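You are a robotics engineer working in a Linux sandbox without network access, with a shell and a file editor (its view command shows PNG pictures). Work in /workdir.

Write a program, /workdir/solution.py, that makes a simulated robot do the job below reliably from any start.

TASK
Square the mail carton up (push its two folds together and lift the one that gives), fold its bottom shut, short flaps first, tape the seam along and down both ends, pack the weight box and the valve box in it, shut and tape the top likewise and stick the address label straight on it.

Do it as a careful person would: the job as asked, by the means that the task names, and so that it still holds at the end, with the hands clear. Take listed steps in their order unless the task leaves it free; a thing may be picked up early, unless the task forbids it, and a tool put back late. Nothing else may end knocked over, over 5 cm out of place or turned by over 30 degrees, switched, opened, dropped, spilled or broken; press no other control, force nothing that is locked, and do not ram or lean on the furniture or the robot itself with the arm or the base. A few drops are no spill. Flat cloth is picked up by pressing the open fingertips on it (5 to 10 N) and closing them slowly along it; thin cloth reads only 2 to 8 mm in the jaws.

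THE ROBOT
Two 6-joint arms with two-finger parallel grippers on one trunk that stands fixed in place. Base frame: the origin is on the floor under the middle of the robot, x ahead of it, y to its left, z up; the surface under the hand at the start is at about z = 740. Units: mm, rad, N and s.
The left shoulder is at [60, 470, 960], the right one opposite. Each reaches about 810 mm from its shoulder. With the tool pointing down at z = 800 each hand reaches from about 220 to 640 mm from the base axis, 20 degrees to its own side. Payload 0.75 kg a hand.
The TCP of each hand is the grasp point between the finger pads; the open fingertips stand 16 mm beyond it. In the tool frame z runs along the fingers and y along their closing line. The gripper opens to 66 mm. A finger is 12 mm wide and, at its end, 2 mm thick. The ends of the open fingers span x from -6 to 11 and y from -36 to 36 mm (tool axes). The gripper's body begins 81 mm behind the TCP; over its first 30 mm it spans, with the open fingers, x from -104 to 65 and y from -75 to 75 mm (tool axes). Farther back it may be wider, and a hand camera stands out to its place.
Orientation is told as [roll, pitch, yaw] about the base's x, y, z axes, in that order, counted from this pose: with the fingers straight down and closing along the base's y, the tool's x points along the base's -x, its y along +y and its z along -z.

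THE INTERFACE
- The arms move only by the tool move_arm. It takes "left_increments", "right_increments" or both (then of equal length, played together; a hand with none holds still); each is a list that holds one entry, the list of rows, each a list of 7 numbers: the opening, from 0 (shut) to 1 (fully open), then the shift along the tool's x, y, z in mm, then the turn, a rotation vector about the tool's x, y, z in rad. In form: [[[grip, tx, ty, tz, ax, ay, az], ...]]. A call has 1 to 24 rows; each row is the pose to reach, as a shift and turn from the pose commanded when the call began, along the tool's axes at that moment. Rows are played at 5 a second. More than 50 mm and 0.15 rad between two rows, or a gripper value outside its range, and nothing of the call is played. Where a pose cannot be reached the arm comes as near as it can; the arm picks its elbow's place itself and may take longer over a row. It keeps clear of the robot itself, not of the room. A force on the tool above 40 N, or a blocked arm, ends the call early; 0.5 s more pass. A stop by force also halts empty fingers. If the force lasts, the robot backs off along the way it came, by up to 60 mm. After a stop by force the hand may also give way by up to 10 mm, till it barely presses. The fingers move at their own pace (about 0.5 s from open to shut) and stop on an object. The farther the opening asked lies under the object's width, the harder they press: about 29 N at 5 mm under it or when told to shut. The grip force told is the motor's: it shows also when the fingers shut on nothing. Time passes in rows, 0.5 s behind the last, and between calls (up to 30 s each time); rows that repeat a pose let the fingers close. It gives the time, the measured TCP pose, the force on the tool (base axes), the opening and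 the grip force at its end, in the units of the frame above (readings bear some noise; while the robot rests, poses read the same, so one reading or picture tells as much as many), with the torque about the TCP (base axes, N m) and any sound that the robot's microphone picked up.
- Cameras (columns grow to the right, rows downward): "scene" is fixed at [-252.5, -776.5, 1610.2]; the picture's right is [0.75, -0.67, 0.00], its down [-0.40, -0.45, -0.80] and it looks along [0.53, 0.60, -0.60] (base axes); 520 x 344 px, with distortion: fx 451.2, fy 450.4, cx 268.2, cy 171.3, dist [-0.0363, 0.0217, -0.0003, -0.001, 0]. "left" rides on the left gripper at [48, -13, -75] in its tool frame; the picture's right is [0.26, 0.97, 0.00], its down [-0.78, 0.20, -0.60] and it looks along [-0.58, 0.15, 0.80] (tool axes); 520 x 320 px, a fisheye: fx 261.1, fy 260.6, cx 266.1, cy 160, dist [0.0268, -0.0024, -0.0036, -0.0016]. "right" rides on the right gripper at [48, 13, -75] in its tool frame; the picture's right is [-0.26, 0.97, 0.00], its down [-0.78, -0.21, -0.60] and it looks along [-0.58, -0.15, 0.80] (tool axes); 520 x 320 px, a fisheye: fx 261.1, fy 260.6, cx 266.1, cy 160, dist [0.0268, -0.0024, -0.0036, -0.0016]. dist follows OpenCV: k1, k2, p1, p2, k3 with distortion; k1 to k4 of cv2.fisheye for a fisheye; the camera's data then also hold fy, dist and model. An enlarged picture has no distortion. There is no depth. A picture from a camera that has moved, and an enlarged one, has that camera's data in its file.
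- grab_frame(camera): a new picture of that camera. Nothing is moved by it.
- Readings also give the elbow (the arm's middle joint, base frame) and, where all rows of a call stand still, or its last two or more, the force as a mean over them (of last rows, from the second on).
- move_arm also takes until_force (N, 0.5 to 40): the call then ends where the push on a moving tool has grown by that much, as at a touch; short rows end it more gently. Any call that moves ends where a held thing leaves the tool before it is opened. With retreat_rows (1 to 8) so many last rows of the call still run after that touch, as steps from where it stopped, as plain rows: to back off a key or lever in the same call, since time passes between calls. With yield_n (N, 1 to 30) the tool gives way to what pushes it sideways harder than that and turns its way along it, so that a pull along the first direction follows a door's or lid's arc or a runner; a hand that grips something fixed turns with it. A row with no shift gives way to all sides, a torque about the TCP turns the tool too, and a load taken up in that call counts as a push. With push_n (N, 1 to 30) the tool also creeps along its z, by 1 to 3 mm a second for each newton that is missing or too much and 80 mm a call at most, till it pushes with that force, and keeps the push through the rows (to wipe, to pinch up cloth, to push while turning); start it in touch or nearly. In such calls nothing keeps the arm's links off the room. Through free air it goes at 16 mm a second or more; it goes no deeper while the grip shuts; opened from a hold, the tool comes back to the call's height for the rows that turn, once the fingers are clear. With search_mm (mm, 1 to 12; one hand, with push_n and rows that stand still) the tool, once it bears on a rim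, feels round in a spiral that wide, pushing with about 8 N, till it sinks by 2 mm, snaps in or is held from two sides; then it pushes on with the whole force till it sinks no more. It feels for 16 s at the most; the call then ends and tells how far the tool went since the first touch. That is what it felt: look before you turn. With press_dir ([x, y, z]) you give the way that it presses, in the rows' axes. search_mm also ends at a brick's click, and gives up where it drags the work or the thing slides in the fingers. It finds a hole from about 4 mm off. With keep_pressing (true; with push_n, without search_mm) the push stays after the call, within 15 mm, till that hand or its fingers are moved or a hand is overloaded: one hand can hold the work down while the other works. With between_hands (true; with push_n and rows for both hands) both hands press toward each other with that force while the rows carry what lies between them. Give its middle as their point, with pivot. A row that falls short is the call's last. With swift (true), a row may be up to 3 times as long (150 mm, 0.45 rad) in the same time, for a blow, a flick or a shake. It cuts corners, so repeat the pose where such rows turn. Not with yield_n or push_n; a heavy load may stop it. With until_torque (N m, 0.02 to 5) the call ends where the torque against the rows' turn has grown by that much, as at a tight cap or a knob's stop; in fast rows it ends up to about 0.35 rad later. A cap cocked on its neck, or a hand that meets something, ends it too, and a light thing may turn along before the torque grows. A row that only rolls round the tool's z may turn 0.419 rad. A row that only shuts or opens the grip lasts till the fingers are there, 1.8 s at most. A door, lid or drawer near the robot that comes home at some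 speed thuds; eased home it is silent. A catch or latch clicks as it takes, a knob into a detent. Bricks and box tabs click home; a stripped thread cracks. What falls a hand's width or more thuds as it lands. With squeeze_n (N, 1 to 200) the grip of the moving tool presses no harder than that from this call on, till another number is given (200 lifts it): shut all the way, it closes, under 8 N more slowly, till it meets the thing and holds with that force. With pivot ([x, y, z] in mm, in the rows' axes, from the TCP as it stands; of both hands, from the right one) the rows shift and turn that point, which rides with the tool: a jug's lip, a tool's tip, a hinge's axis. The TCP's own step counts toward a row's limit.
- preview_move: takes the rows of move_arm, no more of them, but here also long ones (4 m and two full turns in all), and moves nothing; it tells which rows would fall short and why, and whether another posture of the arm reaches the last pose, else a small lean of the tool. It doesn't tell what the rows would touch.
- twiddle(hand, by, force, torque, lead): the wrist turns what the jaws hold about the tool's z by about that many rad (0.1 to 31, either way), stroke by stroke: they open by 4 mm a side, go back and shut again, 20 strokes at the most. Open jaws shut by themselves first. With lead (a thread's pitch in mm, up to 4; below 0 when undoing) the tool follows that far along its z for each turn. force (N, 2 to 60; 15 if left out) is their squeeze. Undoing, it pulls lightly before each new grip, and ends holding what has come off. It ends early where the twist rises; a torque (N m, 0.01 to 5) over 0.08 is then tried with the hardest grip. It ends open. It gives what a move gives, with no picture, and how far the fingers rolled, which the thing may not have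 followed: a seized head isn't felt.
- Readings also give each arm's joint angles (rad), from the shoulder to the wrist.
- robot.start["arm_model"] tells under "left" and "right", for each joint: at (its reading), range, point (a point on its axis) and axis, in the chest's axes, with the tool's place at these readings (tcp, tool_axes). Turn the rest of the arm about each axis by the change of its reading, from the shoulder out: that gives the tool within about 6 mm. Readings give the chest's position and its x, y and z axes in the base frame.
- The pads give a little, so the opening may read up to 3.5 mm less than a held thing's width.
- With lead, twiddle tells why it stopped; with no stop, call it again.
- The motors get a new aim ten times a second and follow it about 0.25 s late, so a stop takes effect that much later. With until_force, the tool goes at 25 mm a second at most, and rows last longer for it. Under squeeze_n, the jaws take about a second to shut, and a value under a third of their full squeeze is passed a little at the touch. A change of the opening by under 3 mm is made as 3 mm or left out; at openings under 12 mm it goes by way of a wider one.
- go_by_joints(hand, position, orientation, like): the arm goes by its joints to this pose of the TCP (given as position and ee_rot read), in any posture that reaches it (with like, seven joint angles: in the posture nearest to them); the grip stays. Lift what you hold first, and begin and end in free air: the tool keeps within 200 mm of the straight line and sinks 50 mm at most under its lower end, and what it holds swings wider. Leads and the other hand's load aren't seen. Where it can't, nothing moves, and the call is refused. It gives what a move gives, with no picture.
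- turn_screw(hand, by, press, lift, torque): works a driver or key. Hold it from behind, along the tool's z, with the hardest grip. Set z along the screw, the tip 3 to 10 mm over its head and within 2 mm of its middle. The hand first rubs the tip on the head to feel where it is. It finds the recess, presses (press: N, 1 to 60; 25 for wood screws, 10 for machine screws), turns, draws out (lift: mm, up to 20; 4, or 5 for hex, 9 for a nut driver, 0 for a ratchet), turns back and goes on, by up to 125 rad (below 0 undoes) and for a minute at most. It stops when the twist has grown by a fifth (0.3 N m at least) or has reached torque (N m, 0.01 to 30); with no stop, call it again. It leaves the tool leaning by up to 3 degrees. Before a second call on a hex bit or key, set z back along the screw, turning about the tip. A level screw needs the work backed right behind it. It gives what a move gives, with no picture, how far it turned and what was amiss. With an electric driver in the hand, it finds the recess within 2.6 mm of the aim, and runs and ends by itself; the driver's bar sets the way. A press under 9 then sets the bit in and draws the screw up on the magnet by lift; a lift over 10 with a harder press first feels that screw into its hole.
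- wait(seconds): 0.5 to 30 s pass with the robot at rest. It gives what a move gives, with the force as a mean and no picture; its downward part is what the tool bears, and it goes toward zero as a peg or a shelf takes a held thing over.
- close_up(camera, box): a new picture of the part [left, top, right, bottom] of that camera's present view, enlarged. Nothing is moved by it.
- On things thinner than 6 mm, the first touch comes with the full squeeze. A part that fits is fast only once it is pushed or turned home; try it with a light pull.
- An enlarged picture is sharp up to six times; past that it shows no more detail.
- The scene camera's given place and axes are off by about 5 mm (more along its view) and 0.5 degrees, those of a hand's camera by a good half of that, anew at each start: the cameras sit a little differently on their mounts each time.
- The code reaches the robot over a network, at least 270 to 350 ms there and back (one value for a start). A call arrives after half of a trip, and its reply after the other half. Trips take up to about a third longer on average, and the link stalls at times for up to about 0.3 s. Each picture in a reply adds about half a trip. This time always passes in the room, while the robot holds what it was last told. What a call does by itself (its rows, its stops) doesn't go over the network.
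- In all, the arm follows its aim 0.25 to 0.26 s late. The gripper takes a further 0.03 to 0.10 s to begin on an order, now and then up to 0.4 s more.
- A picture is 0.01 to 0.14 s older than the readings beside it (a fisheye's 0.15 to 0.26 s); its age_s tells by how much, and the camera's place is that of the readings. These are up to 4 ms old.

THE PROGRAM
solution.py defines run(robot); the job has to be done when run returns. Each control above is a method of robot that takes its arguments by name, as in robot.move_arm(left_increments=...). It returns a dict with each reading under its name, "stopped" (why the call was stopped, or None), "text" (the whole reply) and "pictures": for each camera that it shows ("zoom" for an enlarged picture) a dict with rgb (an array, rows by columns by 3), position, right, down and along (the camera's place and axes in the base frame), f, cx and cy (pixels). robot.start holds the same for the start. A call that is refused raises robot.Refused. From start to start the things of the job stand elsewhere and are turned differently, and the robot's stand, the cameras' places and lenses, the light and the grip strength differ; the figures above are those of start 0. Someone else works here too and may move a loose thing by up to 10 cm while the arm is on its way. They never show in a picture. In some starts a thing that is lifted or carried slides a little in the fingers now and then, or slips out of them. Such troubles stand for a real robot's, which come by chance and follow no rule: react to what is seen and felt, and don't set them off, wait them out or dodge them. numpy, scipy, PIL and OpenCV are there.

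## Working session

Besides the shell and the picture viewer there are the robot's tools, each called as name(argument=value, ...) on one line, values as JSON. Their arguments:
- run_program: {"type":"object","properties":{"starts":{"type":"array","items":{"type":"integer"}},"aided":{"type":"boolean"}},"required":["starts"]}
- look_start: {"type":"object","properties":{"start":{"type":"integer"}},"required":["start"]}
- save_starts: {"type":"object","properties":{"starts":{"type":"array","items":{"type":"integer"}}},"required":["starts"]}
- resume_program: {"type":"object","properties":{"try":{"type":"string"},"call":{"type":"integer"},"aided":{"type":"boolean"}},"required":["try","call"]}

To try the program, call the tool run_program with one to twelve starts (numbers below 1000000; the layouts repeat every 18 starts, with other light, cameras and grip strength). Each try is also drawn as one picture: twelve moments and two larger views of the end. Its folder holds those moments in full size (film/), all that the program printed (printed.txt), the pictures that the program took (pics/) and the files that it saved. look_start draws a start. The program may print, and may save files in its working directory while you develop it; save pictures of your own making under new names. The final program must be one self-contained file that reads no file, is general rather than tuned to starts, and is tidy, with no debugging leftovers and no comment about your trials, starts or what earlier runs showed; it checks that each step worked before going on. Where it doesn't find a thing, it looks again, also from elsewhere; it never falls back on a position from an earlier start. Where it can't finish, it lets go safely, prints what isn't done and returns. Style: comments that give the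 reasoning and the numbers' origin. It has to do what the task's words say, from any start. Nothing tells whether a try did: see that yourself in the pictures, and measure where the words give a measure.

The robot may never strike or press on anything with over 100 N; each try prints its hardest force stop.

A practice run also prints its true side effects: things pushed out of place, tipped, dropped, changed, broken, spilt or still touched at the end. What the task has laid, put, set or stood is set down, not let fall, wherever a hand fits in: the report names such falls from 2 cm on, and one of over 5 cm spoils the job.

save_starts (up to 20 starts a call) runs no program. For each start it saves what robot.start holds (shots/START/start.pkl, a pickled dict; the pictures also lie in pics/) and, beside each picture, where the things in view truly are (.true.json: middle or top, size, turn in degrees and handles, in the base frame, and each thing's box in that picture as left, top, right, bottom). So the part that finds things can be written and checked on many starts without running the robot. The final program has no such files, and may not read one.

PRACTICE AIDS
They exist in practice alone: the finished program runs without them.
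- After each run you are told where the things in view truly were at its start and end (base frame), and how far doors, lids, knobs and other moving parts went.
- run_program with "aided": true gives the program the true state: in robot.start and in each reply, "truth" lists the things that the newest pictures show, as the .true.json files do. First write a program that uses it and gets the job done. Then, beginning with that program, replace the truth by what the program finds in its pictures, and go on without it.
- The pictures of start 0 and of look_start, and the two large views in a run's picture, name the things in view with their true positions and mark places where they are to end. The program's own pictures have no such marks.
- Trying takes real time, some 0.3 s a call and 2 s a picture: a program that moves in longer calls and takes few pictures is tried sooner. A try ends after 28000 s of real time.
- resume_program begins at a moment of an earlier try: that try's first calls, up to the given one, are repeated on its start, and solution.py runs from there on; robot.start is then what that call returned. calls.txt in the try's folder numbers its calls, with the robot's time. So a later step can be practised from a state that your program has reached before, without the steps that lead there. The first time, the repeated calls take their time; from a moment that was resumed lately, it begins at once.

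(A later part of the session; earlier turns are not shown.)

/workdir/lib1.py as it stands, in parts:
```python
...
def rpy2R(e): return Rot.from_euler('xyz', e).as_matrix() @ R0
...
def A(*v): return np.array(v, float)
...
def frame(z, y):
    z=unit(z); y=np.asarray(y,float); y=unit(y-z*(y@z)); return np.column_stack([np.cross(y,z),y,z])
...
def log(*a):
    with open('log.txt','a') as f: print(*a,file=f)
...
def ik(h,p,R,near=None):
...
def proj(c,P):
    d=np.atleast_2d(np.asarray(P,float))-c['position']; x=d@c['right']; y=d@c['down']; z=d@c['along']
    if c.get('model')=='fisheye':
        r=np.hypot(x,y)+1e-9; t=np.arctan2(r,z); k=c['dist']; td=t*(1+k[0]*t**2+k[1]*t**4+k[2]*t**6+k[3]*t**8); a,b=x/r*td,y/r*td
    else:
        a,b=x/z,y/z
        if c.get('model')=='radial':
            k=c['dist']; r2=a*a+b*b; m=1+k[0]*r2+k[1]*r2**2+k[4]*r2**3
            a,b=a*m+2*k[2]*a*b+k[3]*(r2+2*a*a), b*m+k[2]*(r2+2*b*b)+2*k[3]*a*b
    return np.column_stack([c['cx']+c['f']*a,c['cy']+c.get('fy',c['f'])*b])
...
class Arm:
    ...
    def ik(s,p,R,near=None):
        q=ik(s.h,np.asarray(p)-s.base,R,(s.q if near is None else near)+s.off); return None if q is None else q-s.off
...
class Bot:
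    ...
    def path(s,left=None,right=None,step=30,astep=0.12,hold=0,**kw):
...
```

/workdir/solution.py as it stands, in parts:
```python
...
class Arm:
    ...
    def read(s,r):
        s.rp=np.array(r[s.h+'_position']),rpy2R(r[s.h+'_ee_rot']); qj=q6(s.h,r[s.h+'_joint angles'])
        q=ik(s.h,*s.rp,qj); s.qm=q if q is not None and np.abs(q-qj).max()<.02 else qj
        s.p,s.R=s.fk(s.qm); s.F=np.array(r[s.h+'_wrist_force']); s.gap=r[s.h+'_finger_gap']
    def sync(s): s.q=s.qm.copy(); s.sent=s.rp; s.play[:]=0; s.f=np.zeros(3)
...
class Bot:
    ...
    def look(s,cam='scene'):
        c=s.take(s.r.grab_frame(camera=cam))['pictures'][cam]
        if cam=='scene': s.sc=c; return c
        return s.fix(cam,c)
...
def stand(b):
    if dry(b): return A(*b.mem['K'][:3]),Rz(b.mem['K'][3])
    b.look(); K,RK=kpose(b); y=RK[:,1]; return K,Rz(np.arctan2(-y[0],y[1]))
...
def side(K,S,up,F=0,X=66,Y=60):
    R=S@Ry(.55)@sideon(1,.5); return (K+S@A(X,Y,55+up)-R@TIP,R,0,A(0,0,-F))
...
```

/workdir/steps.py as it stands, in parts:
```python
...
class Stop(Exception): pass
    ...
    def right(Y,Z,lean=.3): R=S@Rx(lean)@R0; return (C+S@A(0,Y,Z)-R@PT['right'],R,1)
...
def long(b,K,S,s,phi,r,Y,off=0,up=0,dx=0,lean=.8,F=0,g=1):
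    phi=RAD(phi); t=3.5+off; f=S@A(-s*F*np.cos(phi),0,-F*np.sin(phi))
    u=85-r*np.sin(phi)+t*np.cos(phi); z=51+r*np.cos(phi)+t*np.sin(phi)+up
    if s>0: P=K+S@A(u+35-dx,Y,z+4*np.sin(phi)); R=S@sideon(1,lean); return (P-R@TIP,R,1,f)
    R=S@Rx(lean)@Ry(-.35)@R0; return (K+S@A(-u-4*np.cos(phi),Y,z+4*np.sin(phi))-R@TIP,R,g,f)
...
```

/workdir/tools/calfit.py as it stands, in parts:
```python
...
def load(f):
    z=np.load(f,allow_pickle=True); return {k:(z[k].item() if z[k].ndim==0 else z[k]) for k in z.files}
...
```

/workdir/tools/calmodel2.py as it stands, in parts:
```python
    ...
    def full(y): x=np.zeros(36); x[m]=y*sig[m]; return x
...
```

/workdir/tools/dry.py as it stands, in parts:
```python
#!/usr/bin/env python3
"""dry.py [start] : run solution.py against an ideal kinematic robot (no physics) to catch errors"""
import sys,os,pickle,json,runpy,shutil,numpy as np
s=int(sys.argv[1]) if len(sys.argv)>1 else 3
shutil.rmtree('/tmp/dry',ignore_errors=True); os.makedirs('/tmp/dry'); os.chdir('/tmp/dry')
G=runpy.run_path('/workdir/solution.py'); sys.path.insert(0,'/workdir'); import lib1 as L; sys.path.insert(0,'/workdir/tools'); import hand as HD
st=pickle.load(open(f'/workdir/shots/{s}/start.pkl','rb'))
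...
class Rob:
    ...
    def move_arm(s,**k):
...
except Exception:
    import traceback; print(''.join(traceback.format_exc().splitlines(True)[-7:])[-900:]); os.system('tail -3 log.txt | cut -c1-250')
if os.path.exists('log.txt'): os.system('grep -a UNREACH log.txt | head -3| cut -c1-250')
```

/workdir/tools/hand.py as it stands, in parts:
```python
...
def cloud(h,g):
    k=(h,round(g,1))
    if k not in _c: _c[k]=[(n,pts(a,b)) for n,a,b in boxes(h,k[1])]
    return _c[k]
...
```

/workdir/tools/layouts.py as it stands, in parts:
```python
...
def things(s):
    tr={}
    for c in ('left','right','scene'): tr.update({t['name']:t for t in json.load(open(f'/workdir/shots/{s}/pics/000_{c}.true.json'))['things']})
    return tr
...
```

```bash
mkdir -p /workdir/src && cd /workdir/src && cat > 1_core.py <<'E'
"""Squares up, packs, tapes and labels the mail carton with two soft arms.

Units are mm, rad, N and s, in the base frame, unless a name or comment says degrees.
The file has four parts: the arms, the vision, the shapes of the things, and the job.
"""
from collections import namedtuple

import cv2
import numpy as np
from scipy.ndimage import map_coordinates
from scipy.spatial import cKDTree
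from scipy.spatial.transform import Rotation

TABLE = 740.0
SIDE = {'left': 1, 'right': -1}
ZERO = np.zeros(3)
UP = np.array([0.0, 0.0, 1.0])


class Trouble(Exception):
    """A step did not go as planned."""


def check(ok, what):
    if not ok:
        raise Trouble(what)


def vec(*v):
    return np.array(v, float)


def unit(v):
    return v / np.linalg.norm(v, axis=-1, keepdims=True)


def rx(a):
    c, s = np.cos(a), np.sin(a)
    return np.array([[1, 0, 0], [0, c, -s], [0, s, c]])


def ry(a):
    c, s = np.cos(a), np.sin(a)
    return np.array([[c, 0, s], [0, 1, 0], [-s, 0, c]])


def rz(a):
    c, s = np.cos(a), np.sin(a)
    return np.array([[c, -s, 0], [s, c, 0], [0, 0, 1]])


def turn(v):
    return Rotation.from_rotvec(v).as_matrix()


def turn_of(R):
    return Rotation.from_matrix(R).as_rotvec()


# ---------------------------------------------------------------------------- the arms

DOWN = np.diag([-1.0, 1.0, -1.0])     # tool axes with the fingers down, closing along y
TIP = vec(0, 0, 16)                   # the fingertips' middle in the tool frame
# Links and ranges are those of robot.start["arm_model"].
UPPER, CRANK = np.hypot(60, 300), np.arctan2(60, 300)
FOREARM, HAND = 300, 200
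LOW = vec(-3.054, -1.815, 0.035, -3.054, -1.833, -3.054)
HIGH = vec(3.054, 1.222, 3.107, 3.054, 2.199, 3.054)
FLANGE = ry(np.pi / 2)
STIFF = vec(140, 225, 225, 100, 135, 30)   # N m/rad, measured by pressing on the table

# Where a hand is to be: TCP, tool axes, opening (None keeps it) and the force it is to exert.
Aim = namedtuple('Aim', 'p R grip push', defaults=(None, ZERO))


class Arm:
    """Kinematics and state of one arm.

    The few degrees by which the hand lies off its reading behave like a constant offset in each
    joint. `cal` holds those six offsets, the shoulder's shift, and the turn and shift of the hand
    camera on its mount; `SPREAD` is how far off each may be expected to be.
    """
    SPREAD = np.r_[[0.04] * 6, [5] * 3, [0.006] * 3, [3] * 3]

    def __init__(self, name):
        self.name, self.side = name, SIDE[name]
        self.shoulder = vec(60, 470 * self.side, 960)
        self.cal = np.zeros(15)
        self.bias = np.zeros(6)       # what is left of the joints' lag, learnt in free air
        self.grip = 1.0

    def chain(self, q):
        """Nominal TCP and tool axes, and each joint's axis and a point on it."""
        waist = rz(q[0])
        fore = waist @ ry(q[1] + q[2] - np.pi / 2)
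        rolled = fore @ rx(q[3])
        R = rolled @ ry(q[4]) @ rx(q[5]) @ FLANGE
        elbow = self.shoulder + waist @ ry(q[1]) @ vec(60, 0, 300)
        wrist = elbow + FOREARM * fore[:, 0]
        axes = np.array([UP, waist[:, 1], waist[:, 1], fore[:, 0], rolled[:, 1], R[:, 2]])
        points = np.array([self.shoulder, self.shoulder, elbow, wrist, wrist, wrist])
        return wrist + HAND * R[:, 2], R, axes, points

    def solve(self, p, R, near=None):
        """Nominal joints for a pose: the wrist posture nearest to `near`, else the less twisted."""
        w = p - HAND * R[:, 2] - self.shoulder
        d = np.linalg.norm(w)
        if not 40 < d < UPPER + FOREARM - 0.01:
            return None
        q1 = np.arctan2(w[1], w[0])
        q2 = np.arccos(w[2] / d) - np.arccos((UPPER**2 + d * d - FOREARM**2) / (2 * UPPER * d)) - CRANK
        q3 = np.pi - np.arccos((UPPER**2 + FOREARM**2 - d * d) / (2 * UPPER * FOREARM)) + CRANK
        M = (rz(q1) @ ry(q2 + q3 - np.pi / 2)).T @ R @ FLANGE.T
        bend = np.arccos(np.clip(M[0, 0], -1, 1))
        if near is not None and bend < 0.06:      # straight wrist: the forearm keeps its roll
            M = rx(-near[3]) @ M
            q5 = np.arctan2(-M[2, 0], M[0, 0])
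            M = ry(-q5) @ M
            return vec(q1, q2, q3, near[3], q5, np.arctan2(M[2, 1], M[1, 1]))
        both = [vec(q1, q2, q3, np.arctan2(s * M[1, 0], -s * M[2, 0]), s * bend,
                    np.arctan2(s * M[0, 1], s * M[0, 2])) for s in (1, -1)]
        if near is None:
            return min(both, key=lambda q: abs(q[3]) + 0.3 * abs(q[5]) + 9 * (margin(q) < 0.1))
        return min(both, key=lambda q: np.abs(q - near)[3:].sum())

    def pose(self, q):
        """True TCP and tool axes at the joint readings q."""
        p, R = self.chain(q + self.cal[:6])[:2]
        return p + self.cal[6:9], R

    def joints(self, aim, near=None):
        """Joint readings at which the hand truly is at the aim."""
        q = self.solve(aim.p - self.cal[6:9], aim.R, None if near is None else near + self.cal[:6])
        return None if q is None else q - self.cal[:6]

    def place(self, view):
        """True place and axes of the hand camera when it took the view."""
        p, R = self.pose(view.q)
        return p + R @ (view.origin + self.cal[12:]), R @ turn(self.cal[9:12]) @ view.axes

    def give(self, q, push):
        """How far the soft joints must be told past q for the fingertips to exert `push`."""
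        p, R, axes, points = self.chain(q)
        return np.einsum('ij,ij->i', axes, np.cross(p + R @ TIP - points, push)) / 1000 / STIFF

    def lag(self, q, sense):
        """Where the joints come to rest off their command, given the sense each last moved in.

        Friction holds a joint back and the links' weight sags shoulder and elbow; the numbers
        (kg, and mrad per N m) are fitted to commands against readings in free air.
        """
        _, R, axes, points = self.chain(q)
        hand = points[3] + 90 * R[:, 2] - 15 * R[:, 0]
        masses = ((0.8, hand), (0.6, points[3]), (0.9, points[2]))
        shoulder, elbow = (axes[j] @ np.cross(sum(m * (c - points[j]) for m, c in masses), UP) * 9.81e-3
                           for j in (1, 2))
        friction = vec(3.4, 8 + 1.4 * abs(shoulder), 8, 4.3, 4, 4.8)
        return -(sense * friction + vec(0, 2.45 * shoulder, 1.15 * elbow, 0, 0, 0)) / 1000

    def read(self, reply):
        name = self.name
        self.told = (np.array(reply[name + '_position']),
                     Rotation.from_euler('xyz', reply[name + '_ee_rot']).as_matrix() @ DOWN)
        q = np.delete(reply[name + '_joint angles'], 2)       # the third of the seven is fixed
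        q = q * (vec(-1, 1, 1, -1, 1, -1) if self.side > 0 else 1)
        fine = self.solve(*self.told, q)                      # the pose has more digits
        self.now = fine if fine is not None and np.abs(fine - q).max() < 0.02 else q
        self.p, self.R = self.pose(self.now)
        self.gap = reply[name + '_finger_gap']

    def restart(self, stopped):
        """Takes the arm as it stands for its aim. After a stop the robot does the same."""
        self.q, self.sense, self.push = self.now.copy(), np.zeros(6), ZERO
        self.sent = self.told if stopped else self.chain(self.q - self.lag(self.q, self.sense) - self.bias)[:2]

    @property
    def aim(self):
        return Aim(*self.pose(self.q), self.grip, self.push)


def margin(q):
    """How far the joints are from the ends of their ranges."""
    return -1.0 if q is None else np.minimum(q - LOW, HIGH - q).min()


class Rig:
    """Moves both arms to true poses in the base frame."""

    def __init__(self, robot):
        self.robot = robot
        self.arms = {name: Arm(name) for name in SIDE}
        self.left, self.right = self.arms.values()
        self.take(robot.start)
        for arm in self.arms.values():
            arm.restart(False)
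            arm.sent = (arm.sent[0], DOWN)

    def take(self, reply):
        if 'left_position' in reply:
            for arm in self.arms.values():
                arm.read(reply)
        return reply

    def wait(self, seconds):
        self.take(self.robot.wait(seconds=seconds))

    def play(self, tracks, **options):
        """Plays, for each hand, a list of (joints, opening, push); the lists are equally long."""
        arms = [self.arms[name] for name in tracks]
        last = [(a.q + a.give(a.q, a.push), a.sense, a.sent) for a in arms]
        rows = []
        for points in zip(*tracks.values()):
            goal = []
            for a, (q, _, push), (before, sense, _) in zip(arms, points, last):
                q = q + a.give(q, push)
                sense = np.clip(sense + (q - before) / 0.002, -1, 1)
                goal.append((q, sense, a.chain(q - a.lag(q, sense) - a.bias)[:2]))
            legs = [(*old[2], new[2][0] - old[2][0], turn_of(old[2][1].T @ new[2][1]))
                    for old, new in zip(last, goal)]
            n = 1 + int(max(max(np.linalg.norm(d) / 49, np.linalg.norm(w) / 0.147) for _, _, d, w in legs))
            rows += [[((p + d * i / n, R @ turn(w * i / n)), new[1], *point)
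                      for (p, R, d, w), new, point in zip(legs, goal, points)] for i in range(1, n + 1)]
            last = goal
        for first in range(0, len(rows), 24):
            part = rows[first:first + 24]
            for k, a in enumerate(arms):
                p0, R0 = a.sent
                options[a.name + '_increments'] = [[
                    np.r_[grip, R0.T @ (p - p0), turn_of(R0.T @ R)].tolist()
                    for (p, R), _, _, grip, _ in (row[k] for row in part)]]
            reply = self.take(self.robot.move_arm(**options))
            for a, row in zip(arms, part[-1]):
                a.sent, a.sense, a.q, a.grip, a.push = row
                if reply['stopped']:
                    a.restart(True)
            check(not reply['stopped'], 'an arm was stopped on its way')

    def move(self, paths, step=20, twist=0.12, hold=0, **options):
        """Moves in straight lines through lists of aims, at most `step` mm and `twist` rad a row."""
        paths = {name: [path] if isinstance(path, Aim) else path for name, path in paths.items()}
        here = {name: self.arms[name].aim for name in paths}
        tracks = {name: [(self.arms[name].q,)] for name in paths}
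        for aims in zip(*paths.values()):
            legs = {name: (here[name], aim if aim.grip is not None else aim._replace(grip=here[name].grip),
                           turn_of(here[name].R.T @ aim.R)) for name, aim in zip(paths, aims)}
            n = int(np.ceil(max(max(np.linalg.norm(b.p - a.p) / step, np.linalg.norm(w) / twist,
                                    np.linalg.norm(b.push - a.push) / 4, 1) for a, b, w in legs.values())))
            for name, (a, b, w) in legs.items():
                for t in np.arange(1, n + 1) / n:
                    before = tracks[name][-1][0]
                    q = self.arms[name].joints(Aim(a.p + (b.p - a.p) * t, a.R @ turn(w * t)), before)
                    check(margin(q) > 0.02 and np.abs(q - before).max() < 1, 'a place is out of reach')
                    tracks[name].append((q, b.grip, a.push + (b.push - a.push) * t))
                here[name] = b
        self.play({name: track[1:] + track[-1:] * hold for name, track in tracks.items()}, **options)

    def swing(self, goals):
        """Goes joint by joint, through free air, to aims or to joint readings."""
        ends = {}
        for name, goal in goals.items():
            arm = self.arms[name]
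            q, grip = (arm.joints(goal), goal.grip) if isinstance(goal, Aim) else (vec(*goal), None)
            check(margin(q) > 0.02, 'a place is out of reach')
            ends[name] = (arm.q, q - arm.q, arm.grip if grip is None else grip)
        n = 1 + int(max(np.abs(d / vec(.07, .07, .07, .12, .12, .14)).max() for _, d, _ in ends.values()))
        self.play({name: [(q + d * i / n, grip, ZERO) for i in range(1, n + 1)]
                   for name, (q, d, grip) in ends.items()})
        self.arrive(*goals)

    def arrive(self, *names):
        """Near its own body the robot falls short without a word and counts on from there."""
        for name in names:
            arm = self.arms[name]
            aim, q = arm.aim, arm.q
            if np.linalg.norm(arm.p - aim.p) > 14 or np.linalg.norm(turn_of(arm.R.T @ aim.R)) > 0.06:
                arm.bias[:] = 0
                arm.restart(False)
                check(np.abs(q - arm.q).max() < 0.3, 'an arm fell short')
                self.play({name: [(arm.q + (q - arm.q) * t, arm.grip, ZERO) for t in (.25, .5, .75, 1)]})
                check(np.linalg.norm(arm.p - aim.p) < 14, 'an arm fell short')

    def settle(self, *names, within=1.5):
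        """Works off what the hands stand off their aims. Only in free air: a touch would be learnt."""
        self.arrive(*names)
        for _ in range(4):
            tracks = {}
            for name in names:
                arm = self.arms[name]
                aim = arm.aim
                if max(np.linalg.norm(arm.p - aim.p), 80 * np.linalg.norm(turn_of(arm.R.T @ aim.R))) < within:
                    continue
                error = arm.q - arm.now
                off = np.abs(error) > 0.0012 * within
                # A joint that has to turn back first crosses its friction band, which lag() adds.
                gain = np.where(np.sign(error) * arm.sense > 0.5, 0.9, 0.4)
                arm.bias = np.where(off, np.clip(arm.bias - gain * error, -0.025, 0.025), arm.bias)
                arm.sense = np.where(off, np.sign(error), arm.sense)
                tracks[name] = [(arm.q, arm.grip, arm.push)]
            if not tracks:
                return
            self.play(tracks)


E
cat > 2_see.py <<'E'
# ---------------------------------------------------------------------------- the vision

class Stand:
    """The scene camera's mount; `cal` holds its turn and shift."""
    SPREAD = np.r_[[0.009] * 3, [6] * 3]

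    def __init__(self):
        self.cal = np.zeros(6)

    def place(self, view):
        return view.origin + self.cal[3:], turn(self.cal[:3]) @ view.axes


class View:
    """A picture, sorted into the colours of the things, and the camera that took it."""

    def __init__(self, picture, mount):
        self.mount = mount
        self.origin = np.array(picture['position'])
        self.axes = np.column_stack([picture[k] for k in ('right', 'down', 'along')])
        if isinstance(mount, Arm):
            p, R = mount.told
            self.q, self.origin, self.axes = mount.now, R.T @ (self.origin - p), R.T @ self.axes
        self.focal = vec(picture['f'], picture.get('fy', picture['f']))
        self.middle = vec(picture['cx'], picture['cy'])
        self.fisheye = picture.get('model') == 'fisheye'
        k = np.r_[picture.get('dist', []), np.zeros(5)]
        self.dist = k[:4] if self.fisheye else k[:2]       # the other terms are under 0.3 px
        # Log colour ratios hardly change with the light. The cast is taken out by the teal table,
        # whose ratios are green/red 0.32 and blue/green -0.025.
        r, g, b = np.log(cv2.GaussianBlur(np.float32(picture['rgb']), (0, 0), 0.7) + 2).transpose(2, 0, 1)
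        gr, bg = g - r, b - g
        teal = (gr > 0.19) & (np.abs(bg) < 0.17) & (g > 4.2)
        if teal.sum() > 1500:
            gr = gr - np.clip(np.median(gr[teal]) - 0.32, -0.04, 0.08)
            bg = bg - np.median(bg[teal]) - 0.025
        level = np.median(g[teal]) if teal.any() else 5.0
        self.hue = np.dstack([gr, bg, 0.1 * g])
        lit = g > 3.3
        white = (np.abs(gr) < 0.13) & (np.abs(bg + 0.01) < 0.1) & (g > min(level + 0.08, 5.48))
        self.mask = {'table': lit & (gr > 0.19) & (np.abs(bg + 0.025) < 0.15),
                     'warm': lit & (gr < 0.08) & (gr > -0.55) & (bg < -0.17),
                     'blue': lit & (gr > 0.2) & (bg > 0.24),
                     'red': lit & (gr < -0.5) & (bg > -0.3),
                     'white': filled(cv2.morphologyEx(np.uint8(white), cv2.MORPH_CLOSE, np.ones((3, 3))))}
        self.dark = (np.abs(gr) < 0.19) & (np.abs(bg) < 0.17) & (g < level - 0.3) | ~lit
        self.outlines = {}

    def place(self):
        return self.mount.place(self)

    def stretch(self, r):
        return 1 + sum(k * r ** (2 * i + 2) for i, k in enumerate(self.dist))

    def pixels(self, points):
        """Where points of the base frame show, and whether they are inside the picture."""
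        origin, axes = self.place()
        d = (points - origin) @ axes
        off = np.hypot(d[:, 0], d[:, 1]) + 1e-9
        angle = np.minimum(np.arctan2(off, d[:, 2]), 1.3)
        r = angle if self.fisheye else np.tan(np.minimum(angle, 0.9))
        uv = self.middle + self.focal * d[:, :2] * (r * self.stretch(r) / off)[:, None]
        size = vec(*self.hue.shape[1::-1])
        return uv, (angle < 1.15) & ((uv > 1) & (uv < size - 2)).all(1)

    def rays(self, uv):
        """Unit rays of pixels, in the camera's axes."""
        xy = (uv - self.middle) / self.focal
        r = seen = np.linalg.norm(xy, axis=1) + 1e-9
        for _ in range(6):
            r = seen / self.stretch(r)
        angle = r if self.fisheye else np.arctan(r)
        return np.column_stack([xy * (np.sin(angle) / seen)[:, None], np.cos(angle)])

    def shows(self, mask, points):
        uv, inside = self.pixels(points)
        u, v = np.where(inside[:, None], uv + 0.5, 0).astype(int).T
        return inside & mask[v, u]

    def outline(self, colour):
        """Rays along a colour's border and their outward directions.

        Only borders against what lies behind the thing count, so an arm in front adds no edge.
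        """
        if colour not in self.outlines:
            mask = self.mask[colour]
            behind = {'white': ~mask, 'red': ~mask & ~self.dark}.get(colour, self.mask['table'])
            v, u = np.nonzero(mask & (cv2.erode(np.uint8(mask), np.ones((3, 3))) == 0))
            soft = cv2.GaussianBlur(np.float32(mask), (0, 0), 1.5)
            normal = unit(np.column_stack([-g[v, u] for g in np.gradient(soft)[::-1]]) + 1e-9)[::3]
            uv = np.column_stack([u, v])[::3]
            steps = np.arange(-3, 4.6, 0.5)
            line = (uv[:, None] + steps[:, None] * normal[:, None]).transpose(2, 0, 1)[::-1]
            good = (map_coordinates(np.uint8(mask), line[:, :, :3], order=0).all(1)
                    & map_coordinates(np.uint8(behind), line[:, :, -2:], order=0).all(1))
            uv, normal = uv[good], normal[good]
            hue = np.dstack([map_coordinates(self.hue[..., c], line[:, good], order=1) for c in range(3)])
            hue = hue - hue[:, :1]
            share = np.einsum('nsc,nc->ns', hue, hue[:, -1]) / ((hue[:, -1] ** 2).sum(1)[:, None] + 1e-9)
            # The edge lies where the colour is half way over, to a fraction of a pixel.
            uv = uv + normal * (steps[-1] + 0.25 - 0.5 * np.clip(2 * share - 0.5, 0, 1).sum(1))[:, None]
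            along = self.rays(uv + normal[:, ::-1] * (-1, 1)) - self.rays(uv)
            self.outlines[colour] = self.rays(uv), unit(np.cross(along, self.rays(uv)))
        return self.outlines[colour]


def filled(mask):
    outer = cv2.findContours(mask, cv2.RETR_EXTERNAL, cv2.CHAIN_APPROX_SIMPLE)[0]
    return cv2.drawContours(np.zeros_like(mask), outer, -1, 1, -1) > 0


# A shape is a union of blocks: arrays of their middles, axes and half sizes.
Shape = namedtuple('Shape', 'middle axes half')
CORNERS = np.array([(x, y, z) for x in (-1, 1) for y in (-1, 1) for z in (-1, 1)], float)
EDGE_MIDDLES = np.array([np.roll((0, a, b), k) for k in range(3) for a in (-1, 1) for b in (-1, 1)], float)


def shape(blocks, p, R):
    """Blocks given as (middle, axes, half sizes) in a thing's own frame, put at its pose."""
    middle, axes, half = (np.array(part, float) for part in zip(*blocks))
    return Shape(p + middle @ R.T, R @ axes, half)


def corners(body):
    return body.middle[:, None] + np.einsum('nij,nkj->nki', body.axes, CORNERS * body.half[:, None])


def edge_planes(body, eye, block, point, along):
    """Rays from the eye to points on the blocks' edges, and the planes through eye and edge."""
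    ray = body.middle[block] + np.einsum('nij,nj->ni', body.axes[block], point * body.half[block]) - eye
    return unit(ray), unit(np.cross(ray, np.einsum('nij,nj->ni', body.axes[block], along)))


def silhouette(body, eye):
    """Points every 6 mm on those edges that bound the shape as seen from the eye."""
    local = np.einsum('nji,nj->ni', body.axes, eye - body.middle)
    facing = (local[:, None] * EDGE_MIDDLES > body.half[:, None]).sum(2)
    block, edge = np.nonzero(facing == 1)
    along = 1 - np.abs(EDGE_MIDDLES[edge])
    count = 1 + ((along * body.half[block]).sum(1) / 3).astype(int)
    t = np.concatenate([(2 * np.arange(n) + 1) / n - 1 for n in count])
    block, edge, along = (np.repeat(a, count, 0) for a in (block, edge, along))
    point = EDGE_MIDDLES[edge] + t[:, None] * along
    ray, normal = edge_planes(body, eye, block, point, along)
    outward = np.sign(np.einsum('ni,ni->n', normal, eye - body.middle[block]))[:, None]
    # A ray 2.5 mm beside a true outline point misses every block.
    beside = ray + normal * outward * 2.5 / np.linalg.norm(local, axis=1).mean()
    slope = 1 / (np.einsum('bji,nj->nbi', body.axes, beside) + 1e-12)
    near, reach = -local * slope, body.half * np.abs(slope)
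    free = ((near - reach).max(2) > (near + reach).min(2)).all(1)
    return block[free], point[free], (along * outward)[free]


Fit = namedtuple('Fit', 'x sigma points wrong')
PIXEL = 260       # errors are counted in pixels of a hand camera


def fit(views, colour, model, prior, spread, start=None, gates=(24, 16, 10, 6, 4, 3, 3)):
    """Fits model(x), a shape, to the colour's outlines in all views.

    Each outline point is paired with the nearest silhouette point that faces the same way, within
    a gate that narrows. Gives x, its standard errors, the number of points that agree and the
    share of the shape through which the table shows, which is near 0 if the fit is right.
    """
    x = np.array(prior if start is None else start, float)
    for gate in gates:
        body, pairs = model(x), []
        for view in views:
            rays, normals = view.outline(colour)
            eye, axes = view.place()
            edges = silhouette(body, eye)
            if len(rays) and len(edges[0]):
                ray, normal = (a @ axes for a in edge_planes(body, eye, *edges))
                scale = PIXEL if view.fisheye else 3 * PIXEL      # the scene camera is 3 times as far
                far, k = cKDTree(np.hstack([ray * scale, normal * gate])).query(
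                    np.hstack([rays * scale, normals * gate]))
                near = (far < gate + 3) & (np.einsum('ni,ni->n', normal[k], normals) > 0.8)
                pairs.append((view, rays[near] * scale, [e[k[near]] for e in edges]))

        def errors(x):
            body, parts = model(x), [np.zeros(0)]
            for view, rays, edges in pairs:
                eye, axes = view.place()
                parts.append(np.einsum('ni,ni->n', edge_planes(body, eye, *edges)[1] @ axes, rays))
            return np.concatenate(parts)

        error = errors(x)
        slopes = np.column_stack([(errors(x + d) - error) * 1e3 for d in np.diag(spread) / 1e3])
        # The points of one view share their errors, so a view counts for 40 of them at most.
        trust = np.concatenate([[]] + [np.full(len(rays), 40 / (40 + len(rays))) for _, rays, _ in pairs])
        change = np.zeros(len(x))
        for _ in range(4):
            weight = trust / (1 + ((error + slopes @ change) * 3 / gate) ** 2) * min(1, 6 / gate) ** 2
            normal_matrix = slopes.T @ (slopes * weight[:, None]) + np.eye(len(x))
            change = -np.linalg.solve(normal_matrix, slopes.T @ (weight * error) + (x - prior) / spread)
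        x = x + change * spread
    body = model(x)
    inner = (body.middle[:, None] + 0.75 * (corners(body) - body.middle[:, None])).reshape(-1, 3)
    table, own = (sum(v.shows(v.mask[c], inner).sum() for v in views) for c in ('table', colour))
    return Fit(x, np.sqrt(np.diag(np.linalg.inv(normal_matrix))) * spread,
               int((np.abs(error + slopes @ change) < 1.5).sum()), (table + 0.1) / (table + own + 0.1))


CELL = 4          # mm a cell in plans of the table, which cover all that the arms reach
PLAN = np.dstack(np.meshgrid(np.arange(120, 860, CELL), np.arange(-900, 800, CELL), indexing='ij'))


def votes(views, colour, z):
    """For each cell of the plan, in how many views its point at height z has the colour."""
    points = np.column_stack([PLAN.reshape(-1, 2), np.full(PLAN.size // 2, z)])
    return sum(np.float32(v.shows(v.mask[colour], points)) for v in views).reshape(PLAN.shape[:2])


def footprint(body, origin, size):
    """The cells that a shape covers, in a plan whose first cell lies at the origin."""
    plan = np.zeros(size, np.uint8)
    for block in corners(body):
        cv2.fillConvexPoly(plan, cv2.convexHull(np.int32((block[:, 1::-1] - origin[::-1]) / CELL + 0.5)), 1)
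    return filled(plan)


def search(views, colour, model, yaws, zone):
    """Rough x, y and yaw of a thing: where, in the zone, its footprint best covers its colour."""
    body = model(vec(0, 0, 0))
    points = corners(body).reshape(-1, 3)
    z = (points[:, 2].min() + points[:, 2].max()) / 2
    own, table = votes(views, colour, z), votes(views, 'table', z)
    evidence = (own - table) / (own + table + 0.5)
    n = int(np.linalg.norm(points[:, :2], axis=1).max() / CELL) + 6
    best = []
    for yaw in yaws:
        inside = footprint(model(vec(0, 0, yaw)), vec(-n, -n) * CELL, (2 * n + 1,) * 2)
        ring = (cv2.dilate(np.uint8(inside), np.ones((9, 9))) > 0) & ~inside
        score = cv2.filter2D(evidence, -1, np.float32(inside / inside.sum() - 0.4 * ring / ring.sum()),
                             borderType=cv2.BORDER_CONSTANT)
        score[~zone] = -9
        best.append((score.max(), *PLAN.reshape(-1, 2)[score.argmax()], yaw))
    return vec(*max(best)[1:])


def around(p, radius):
    return np.linalg.norm(PLAN - p[:2], axis=2) < radius


E
cat > 3_things.py <<'E'
# ---------------------------------------------------------------------------- the things
# All sizes are measured on the things. A pose x begins with x, y and yaw on the table.

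EYE = np.eye(3)
CARD = 3.5                    # thickness of the card
WIDE, LONG = 85, 120          # half the carton between its creases, across and along the seam
DEEP = {'long': 51, 'short': 47}      # from its middle to the creases of the flaps
FLAP = 86
FACE = DEEP['long'] + CARD / 2        # from its middle to a shut face
END = LONG + CARD                     # ... and to the outside of an end wall
BOTTOM_UP, UPRIGHT = TABLE + DEEP['long'] + FLAP - 1, TABLE + FACE     # heights of its middle


def carton_blocks(shear, upper=(0, 0, 0), lower=(0, 0, 0)):
    """The carton with z along its tube and y along the seam; shear 0 is square, -pi/2 flat.

    upper and lower give how far the short flaps, the long flap at +x and that at -x are folded in.
    """
    across = vec(np.cos(shear), np.sin(shear), 0)
    blocks = []
    for s in (1, -1):
        walls = (('long', s * WIDE * across, rz((1 - s) * np.pi / 2), LONG, 1 + (s < 0)),
                 ('short', vec(0, s * LONG, 0), rz(shear + s * np.pi / 2), WIDE - 2, 0))
        for kind, inner, R, half, k in walls:         # R's x is the wall's outward normal
            middle = inner + R[:, 0] * CARD / 2
            blocks.append((middle, R, (CARD / 2, half + 1, DEEP[kind])))
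            for end, folds in ((1, upper), (-1, lower)):
                F = R @ ry(-end * folds[k])
                blocks.append((middle + end * (DEEP[kind] * UP + FLAP / 2 * F[:, 2]), F,
                               (CARD / 2, half - 1, FLAP / 2)))
    return blocks


def lying(x):
    """The carton on its front wall, bottom towards the robot; x ends with the angle it is open by.

    x and y are those of the front wall's middle.
    """
    R = rz(x[2]) @ ry(-np.pi / 2)
    p = vec(x[0], x[1], TABLE) + R @ vec(CARD + WIDE * np.sin(x[3]), -WIDE * np.cos(x[3]), 0)
    return shape(carton_blocks(x[3] - np.pi / 2), p, R)


def flat(x):
    return lying((*x[:3], 0.035))        # the folds keep it 2 degrees open


def standing(x, height):
    """The carton on end; x goes on with its shear and the folds of its upper flaps."""
    lower = (np.pi / 2,) * 3 if height == UPRIGHT else (0, 0, 0)
    return shape(carton_blocks(x[3], x[4:7], lower), vec(x[0], x[1], height), rz(x[2]))


Box = namedtuple('Box', 'colour size')
BOXES = {'weight box': Box('blue', vec(120, 55, 36)), 'valve box': Box('warm', vec(110, 52, 40))}


def block(size, x, base=TABLE):
    return shape([(size[2] / 2 * UP, EYE, size / 2)], vec(x[0], x[1], base), rz(x[2]))


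LABEL, FEEDER = vec(114, 76, 1), vec(118, 120, 75)


def label(x):
    """The label on its feeder; its x points from the free end into the feeder."""
    return block(LABEL, x, TABLE + FEEDER[2] - 0.5)


def feeder(x):
    return shape([((26, 0, 37.5), EYE, FEEDER / 2), ((0, 0, 75), EYE, vec(57, 38, 4))],
                 vec(x[0], x[1], TABLE), rz(x[2]))


# The tape gun's frame: x towards its nose, z along the roller's axis, up as it lies.
GUN_Z = TABLE + 29
ROLLER = vec(141, -50.5, 0)           # the roller's middle; its radius is 12
GUN_RED = [((-87.5, -17.6, 0), EYE, (65.5, 12, 14))] + [
    ((37, 10, 0), rz(a), (33, 6.5, 27)) for a in np.arange(8) * np.pi / 8]     # handle and round hub


def gun_red(x):
    return shape(GUN_RED, vec(x[0], x[1], GUN_Z), rz(x[2]))


def gun_bulk(x):
    return shape([GUN_RED[0], ((37, 5, 0), EYE, (58, 58, 29)), ((120, -35, 0), EYE, (35, 30, 29))],
                 vec(x[0], x[1], GUN_Z), rz(x[2]))


E
cat > /workdir/tools/poses.py <<'E'
import sys,numpy as np
sys.path.insert(0,'/workdir')
from lib1 import *
exec(open('/workdir/steps.py').read())
for h,s in SIDE.items():
    for p,e in (((380,100 if s>0 else -380,1080),(0,.6,1.5*s)),((400,330 if s>0 else -600,1080),(0,.6,1.5*s)),((330,420 if s>0 else -560,1050),(0,0,0))): print(h,ik(h,A(*p),rpy2R(e))[0].round(2).tolist())
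E
python3 /workdir/tools/poses.py
```

```text
left [-0.67, 0.19, 1.37, -0.51, 1.26, -2.08]
left [-0.08, -0.03, 1.66, -0.6, 1.52, -1.55]
left [-0.18, -0.28, 1.9, 0.0, 1.52, -0.18]
right [-0.07, -0.1, 1.74, 0.59, 1.6, 1.42]
right [-0.61, 0.22, 1.33, 0.49, 1.95, 0.99]
right [-0.32, -0.25, 1.87, 0.0, 1.52, -0.32]
```

```bash
cd /workdir/src && cat > 4_job.py <<'E'
# ---------------------------------------------------------------------------- the job

REST = {'left': (-0.18, -0.28, 1.9, 0, 1.52, -0.18), 'right': (-0.32, -0.25, 1.87, 0, 1.52, -0.32)}
# Postures to survey the table from. Two of each arm look along its own side. The others are spread
# so that their pictures of the flat carton fix the arm's offsets to about 1.5 mm at the fingertips.
SURVEY = {
    'left': [(-0.08, -0.03, 1.66, -0.6, 1.52, -1.55), (-0.67, 0.19, 1.37, -0.51, 1.26, -2.08),
             (-0.96, 0.65, 1.15, -0.33, 0.49, -1.96), (-1.3, 0.66, 0.83, 0.32, 1.83, -1.08),
             (-1.46, 0.78, 1.06, 0.94, 1.06, 0.06), (-1.16, -0.15, 2.29, 0.59, 0.54, -0.83),
             (-0.51, 0.43, 1.68, -0.98, 1.27, -0.19), (-0.82, 0.79, 0.95, -0.75, 1.56, 1.01),
             (-0.78, 0.22, 2.02, -1.25, 0.48, 1.38)],
    'right': [(-0.55, -0.79, 2.49, 0.64, 0.98, -2.17), (0.4, 0.35, 1.75, 0.75, 1.72, -1.4),
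              (1.18, 0.47, 1.37, -0.57, 1.35, -0.66), (1.39, -0.2, 2.41, -1.25, 0.89, -1.99),
              (0.78, 0.4, 1.54, -0.43, 1.66, 1.2), (-0.11, 0.12, 2.0, 0.2, 1.52, -0.02),
              (-0.52, -0.52, 2.38, 1.01, 1.27, 0.62), (-0.07, -0.1, 1.74, 0.59, 1.6, 1.42),
              (-0.61, 0.22, 1.33, 0.49, 1.95, 0.99)]}


class Job(Rig):
    def __init__(self, robot):
        super().__init__(robot)
        self.stand = Stand()

    def view(self, camera):
        picture = self.take(self.robot.grab_frame(camera=camera))['pictures'][camera]
        return View(picture, self.arms.get(camera, self.stand))

    def survey(self):
        self.swing(REST)
        views = [self.view('scene')]
        for name, postures in SURVEY.items():
            for q in postures:
                self.swing({name: q})
                views.append(self.view(name))
            self.swing({name: REST[name]})
        views.append(self.view('scene'))

    def steps(self):
        return [('survey', self.survey)]


def run(robot):
    job = Job(robot)
    for name, step in job.steps():
        step()
E
cat > dev.py <<'E'


# ======================================================================= development harness
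import pickle, base64, traceback, json, zlib, sys, time
np.set_printoptions(precision=1, suppress=True, linewidth=200)
D = np.degrees
def log(*a):
    with open('log.txt', 'a') as f: print(*a, file=f)
def kpose(new):
    P=[];Q=[]
    for k,t in new.items():
        w=k.split()
        if k=='mail carton': P.append(vec(0,0,-86.75)); Q.append(t['centre'])
        elif w[:2]==['mail','carton'] and w[2]!='inside':
            p={'left':vec(0,121.75,0),'right':vec(0,-121.75,0),'front':vec(0,0,-86.75),'back':vec(0,0,86.75)}[w[2]]
            if w[3]=='wall': P.append(p); Q.append(t['centre'])
            else: P.append(p+vec((47 if p[1] else 51)*(1 if w[3]=='top' else -1),0,0)); Q.append(t['pivot'])
    if 'mail carton' not in new or len(P)<3: return None
    P,Q=np.array(P),np.array(Q); R=Rotation.align_vectors(Q-Q.mean(0),P-P.mean(0))[0].as_matrix()
    return Q.mean(0)-R@P.mean(0),R
class Spy:
    def __init__(s, robot):
        s.robot=robot; s.start=robot.start; s.Refused=robot.Refused; s.job=None; s.n=0; s.truth={}; s.new={}; s.pics=[]; s.pending=None; s.clock=robot.start.get('clock',0); s.see(robot.start); s.lastct=''; s.t0=time.process_time()
    def see(s,r):
        if 'truth' in r: s.new={t['name']:t for t in r['truth']}; s.truth.update(s.new)
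    def ct(s):
        n=s.new; o=[]
        if 'mail carton' in n:
            t=n['mail carton']; k=kpose(n); w=[x['now'] for m,x in n.items() if m.endswith('wall') and 'now' in x]
            if k and w and abs(w[0]-90)<15: o.append('K%s y%.0f t%s'%(k[0].round().astype(int),t['yaw']+90,t['tilt']))
            else: o.append(f"C{[int(x) for x in t['centre']]} y{t['yaw']+90:.0f} t{t['tilt']}")
        for k in sorted(n):
            if 'now' in n[k] and 'back wall' not in k and 'right wall' not in k: o.append(''.join(w[0] for w in k.split()[2:])[:2]+f"{n[k]['now']:.0f}")
        return ' '.join(o)
    def flush(s):
        if not s.pending: return
        name,where,r,hands=s.pending; s.pending=None; o=f"{s.n:3d} {s.clock:5.0f} {where}"
        for h in hands:
            a=s.job.arms[h]; o+=f" {h[0]}{a.p.round().astype(int)} e{(a.p-a.aim.p).round().astype(int)} F{np.round(r[h+'_wrist_force']).astype(int)} g{a.gap}"
        o+=''.join(' '+l for l in r.get('text','').split('\n') if 'heard' in l)
        if r.get('stopped'): o+=' STOPPED '+r['stopped'][:90]
        c=s.ct()
        if c!=s.lastct and c[:1] in ('K','C'): o+=' | '+c; s.lastct=c
        log(' '.join(o.split()).replace('[ ','['))
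    def __getattr__(s,name):
        def call(**k):
            s.flush(); fr=[f for f in traceback.extract_stack() if f.filename==run.__code__.co_filename and JOBLINE<f.lineno<DEVLINE]
            r=getattr(s.robot,name)(**k); s.n+=1; s.see(r); s.clock=r.get('clock',s.clock)
            if name in ('grab_frame','close_up'):
                c=k['camera']; a=s.job.arms.get(c); pic=r['pictures']['zoom' if name=='close_up' else c]
                s.pics.append(dict(n=s.n,step=s.step,cam=c,pic={**pic,'rgb':cv2.imencode('.png',np.uint8(pic['rgb']))[1].tobytes()},reply={x:y for x,y in (r if 'left_position' in r else s.last).items() if x not in('pictures','text','truth')},truth=s.new,cal={h:m.cal.copy() for h,m in {**s.job.arms,'scene':s.job.stand}.items()}))
            if 'left_position' in r: s.last=r
            s.pending=(name,(name[:4]+':'+k.get('camera','')+' ' if name!='move_arm' else '')+'/'.join(f'{f.name}:{f.lineno-JOBLINE}' for f in fr[-2:]),r,[h for h in SIDE if h+'_increments' in k])
            return r
        return call
def state(job):
    d={k:v for k,v in job.__dict__.items() if k not in ('robot','arms','left','right','stand','scene') and not callable(v)}
    return d,{h:dict(a.__dict__) for h,a in job.arms.items()},job.stand.cal
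def run(robot):
    spy=Spy(robot); spy.step='init'; spy.last=robot.start; job=Job(spy); spy.job=job; skip=None; marks={}
    if RESUME:
        skip,(d,arms,cal),spy.n=pickle.loads(zlib.decompress(base64.b64decode(RESUME))); job.__dict__.update(d); job.stand.cal=cal
        for h,a in job.arms.items(): a.__dict__.update(arms[h])
        job.take(robot.start)
    if 'HOOK' in globals(): HOOK(job,spy)
    try:
        for i,(name,step) in enumerate(job.steps()):
            if skip is not None and i<skip: continue
            spy.flush(); marks[i]=pickle.dumps((i,state(job),spy.n)); spy.step=name
            if UPTO is not None and i>=UPTO: break
            log('=====',i,name,'cpu %.0f'%(time.process_time()-spy.t0))
            job.attempt(step) if hasattr(job,'attempt') else step()
        spy.flush(); log('===== END')
    except Exception:
        spy.flush(); log('===== FAILED',''.join(traceback.format_exc().splitlines(True)[-5:]))
    pickle.dump(marks,open('marks.pkl','wb')); pickle.dump(spy.pics,open('views.pkl','wb')); json.dump(spy.truth,open('truth.json','w'))
E
cat > /workdir/tools/mk.py <<'E'
#!/usr/bin/env python3
"""mk.py final | mk.py [upto=N] [from=TRY:STEP] [hook] : builds solution.py"""
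import sys,glob,pickle,base64,zlib,os
src=[open(f).read() for f in sorted(glob.glob('/workdir/src/[1-4]_*.py'))]; main=''.join(src)
a=dict(x.split('=') if '=' in x else (x,1) for x in sys.argv[1:])
if 'final' not in a:
    res=None
    if 'from' in a:
        t,s=a['from'].split(':'); d=glob.glob(f'/workdir/runs/{t}*')[0]; raw=pickle.load(open(d+'/marks.pkl','rb'))[int(s)]; res=base64.b64encode(zlib.compress(raw)).decode()
        print(d.split('/')[-1],'call',pickle.loads(raw)[2])
    main+=open('/workdir/src/dev.py').read()+f"JOBLINE={''.join(src[:3]).count(chr(10))}; DEVLINE={main.count(chr(10))+1}; UPTO={a.get('upto')}; RESUME={res!r}\n"
    main+=open('/workdir/src/hook.py').read() if os.path.exists('/workdir/src/hook.py') else ''
    if 'exp' in a: main+=open('/workdir/src/exp.py').read()
open('/workdir/solution.py','w').write(main)
E
cat > /workdir/tools/dry0.py <<'E'
import sys,os,pickle,shutil,runpy,numpy as np
sys.path.insert(0,'/workdir/tools'); import hand as HD
shutil.rmtree('/tmp/dry',ignore_errors=True); os.makedirs('/tmp/dry'); os.chdir('/tmp/dry')
G={}; exec(compile(open('/workdir/solution.py').read(),'solution.py','exec'),G); globals().update({k:v for k,v in G.items() if k[0]!='_'})
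for s0 in range(0,18,1):
  st=pickle.load(open(f'/workdir/shots/{s0}/start.pkl','rb'))
  class Rob:
    class Refused(Exception): pass
    def __init__(s):
        s.A={h:Arm(h) for h in SIDE}
        for a in s.A.values(): a.read(st)
        s.P={h:(a.told[0]+vec(0,0,5),DOWN) for h,a in s.A.items()}; s.q={h:a.now for h,a in s.A.items()}; s.start=st; s.t=0; s.low=9999; s.near=(999,); s.far=0
    def rep(s):
        r={'clock':s.t,'stopped':None,'text':'','pictures':st['pictures']}
        for h,a in s.A.items():
            r[h+'_position']=s.P[h][0]; r[h+'_ee_rot']=Rotation.from_matrix(s.P[h][1]@DOWN).as_euler('xyz'); r[h+'_wrist_force']=[0,0,0]; r[h+'_finger_gap']=20; r[h+'_joint angles']=np.insert(s.q[h]*(vec(-1,1,1,-1,1,-1) if h=='left' else 1),2,0)
        return r
    def move_arm(s,**k):
        P0=dict(s.P); N=max(len(k[h+'_increments'][0]) for h in SIDE if h+'_increments' in k)
        for i in range(N):
            for h in SIDE:
                if h+'_increments' in k:
                    w=k[h+'_increments'][0][i]; p,R=P0[h]; s.P[h]=(p+R@np.array(w[1:4]),R@turn(w[4:])); s.q[h]=s.A[h].solve(*s.P[h],s.q[h])
                    X=s.P[h][0]+np.vstack([c for _,c in HD.cloud(h,1)])@s.P[h][1].T; s.low=min(s.low,X[:,2].min()); s.far=max(s.far,X[:,0].max())
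            if np.linalg.norm(s.P['left'][0]-s.P['right'][0])<330: s.near=min(s.near,HD.gap((*s.P['left'],1),(*s.P['right'],1)))
        s.t+=N*.2+.9; return s.rep()
    def grab_frame(s,**k): return s.rep()
  r=Rob(); run(r); print(s0,r.t,r.low,r.far,r.near)
  if s0>=2: break
os.system('tail -3 log.txt')
E
cd /workdir && tools/mk.py && python3 tools/dry0.py
```

```text
41 92 survey:35 r[328 -558 1053] e[-1 2 2] F[0 0 0] g20
42 92 grab:scene survey:36/view:25
===== END
0 91.00000000000003 865.6046053851585 525.8577199251137 (999,)
1 91.40000000000003 864.9766982340317 516.6874626281658 (124, 'rail', 'rail')
2 91.80000000000003 863.0134161885611 516.6259038586504 (108, 'rail', 'rail')
```

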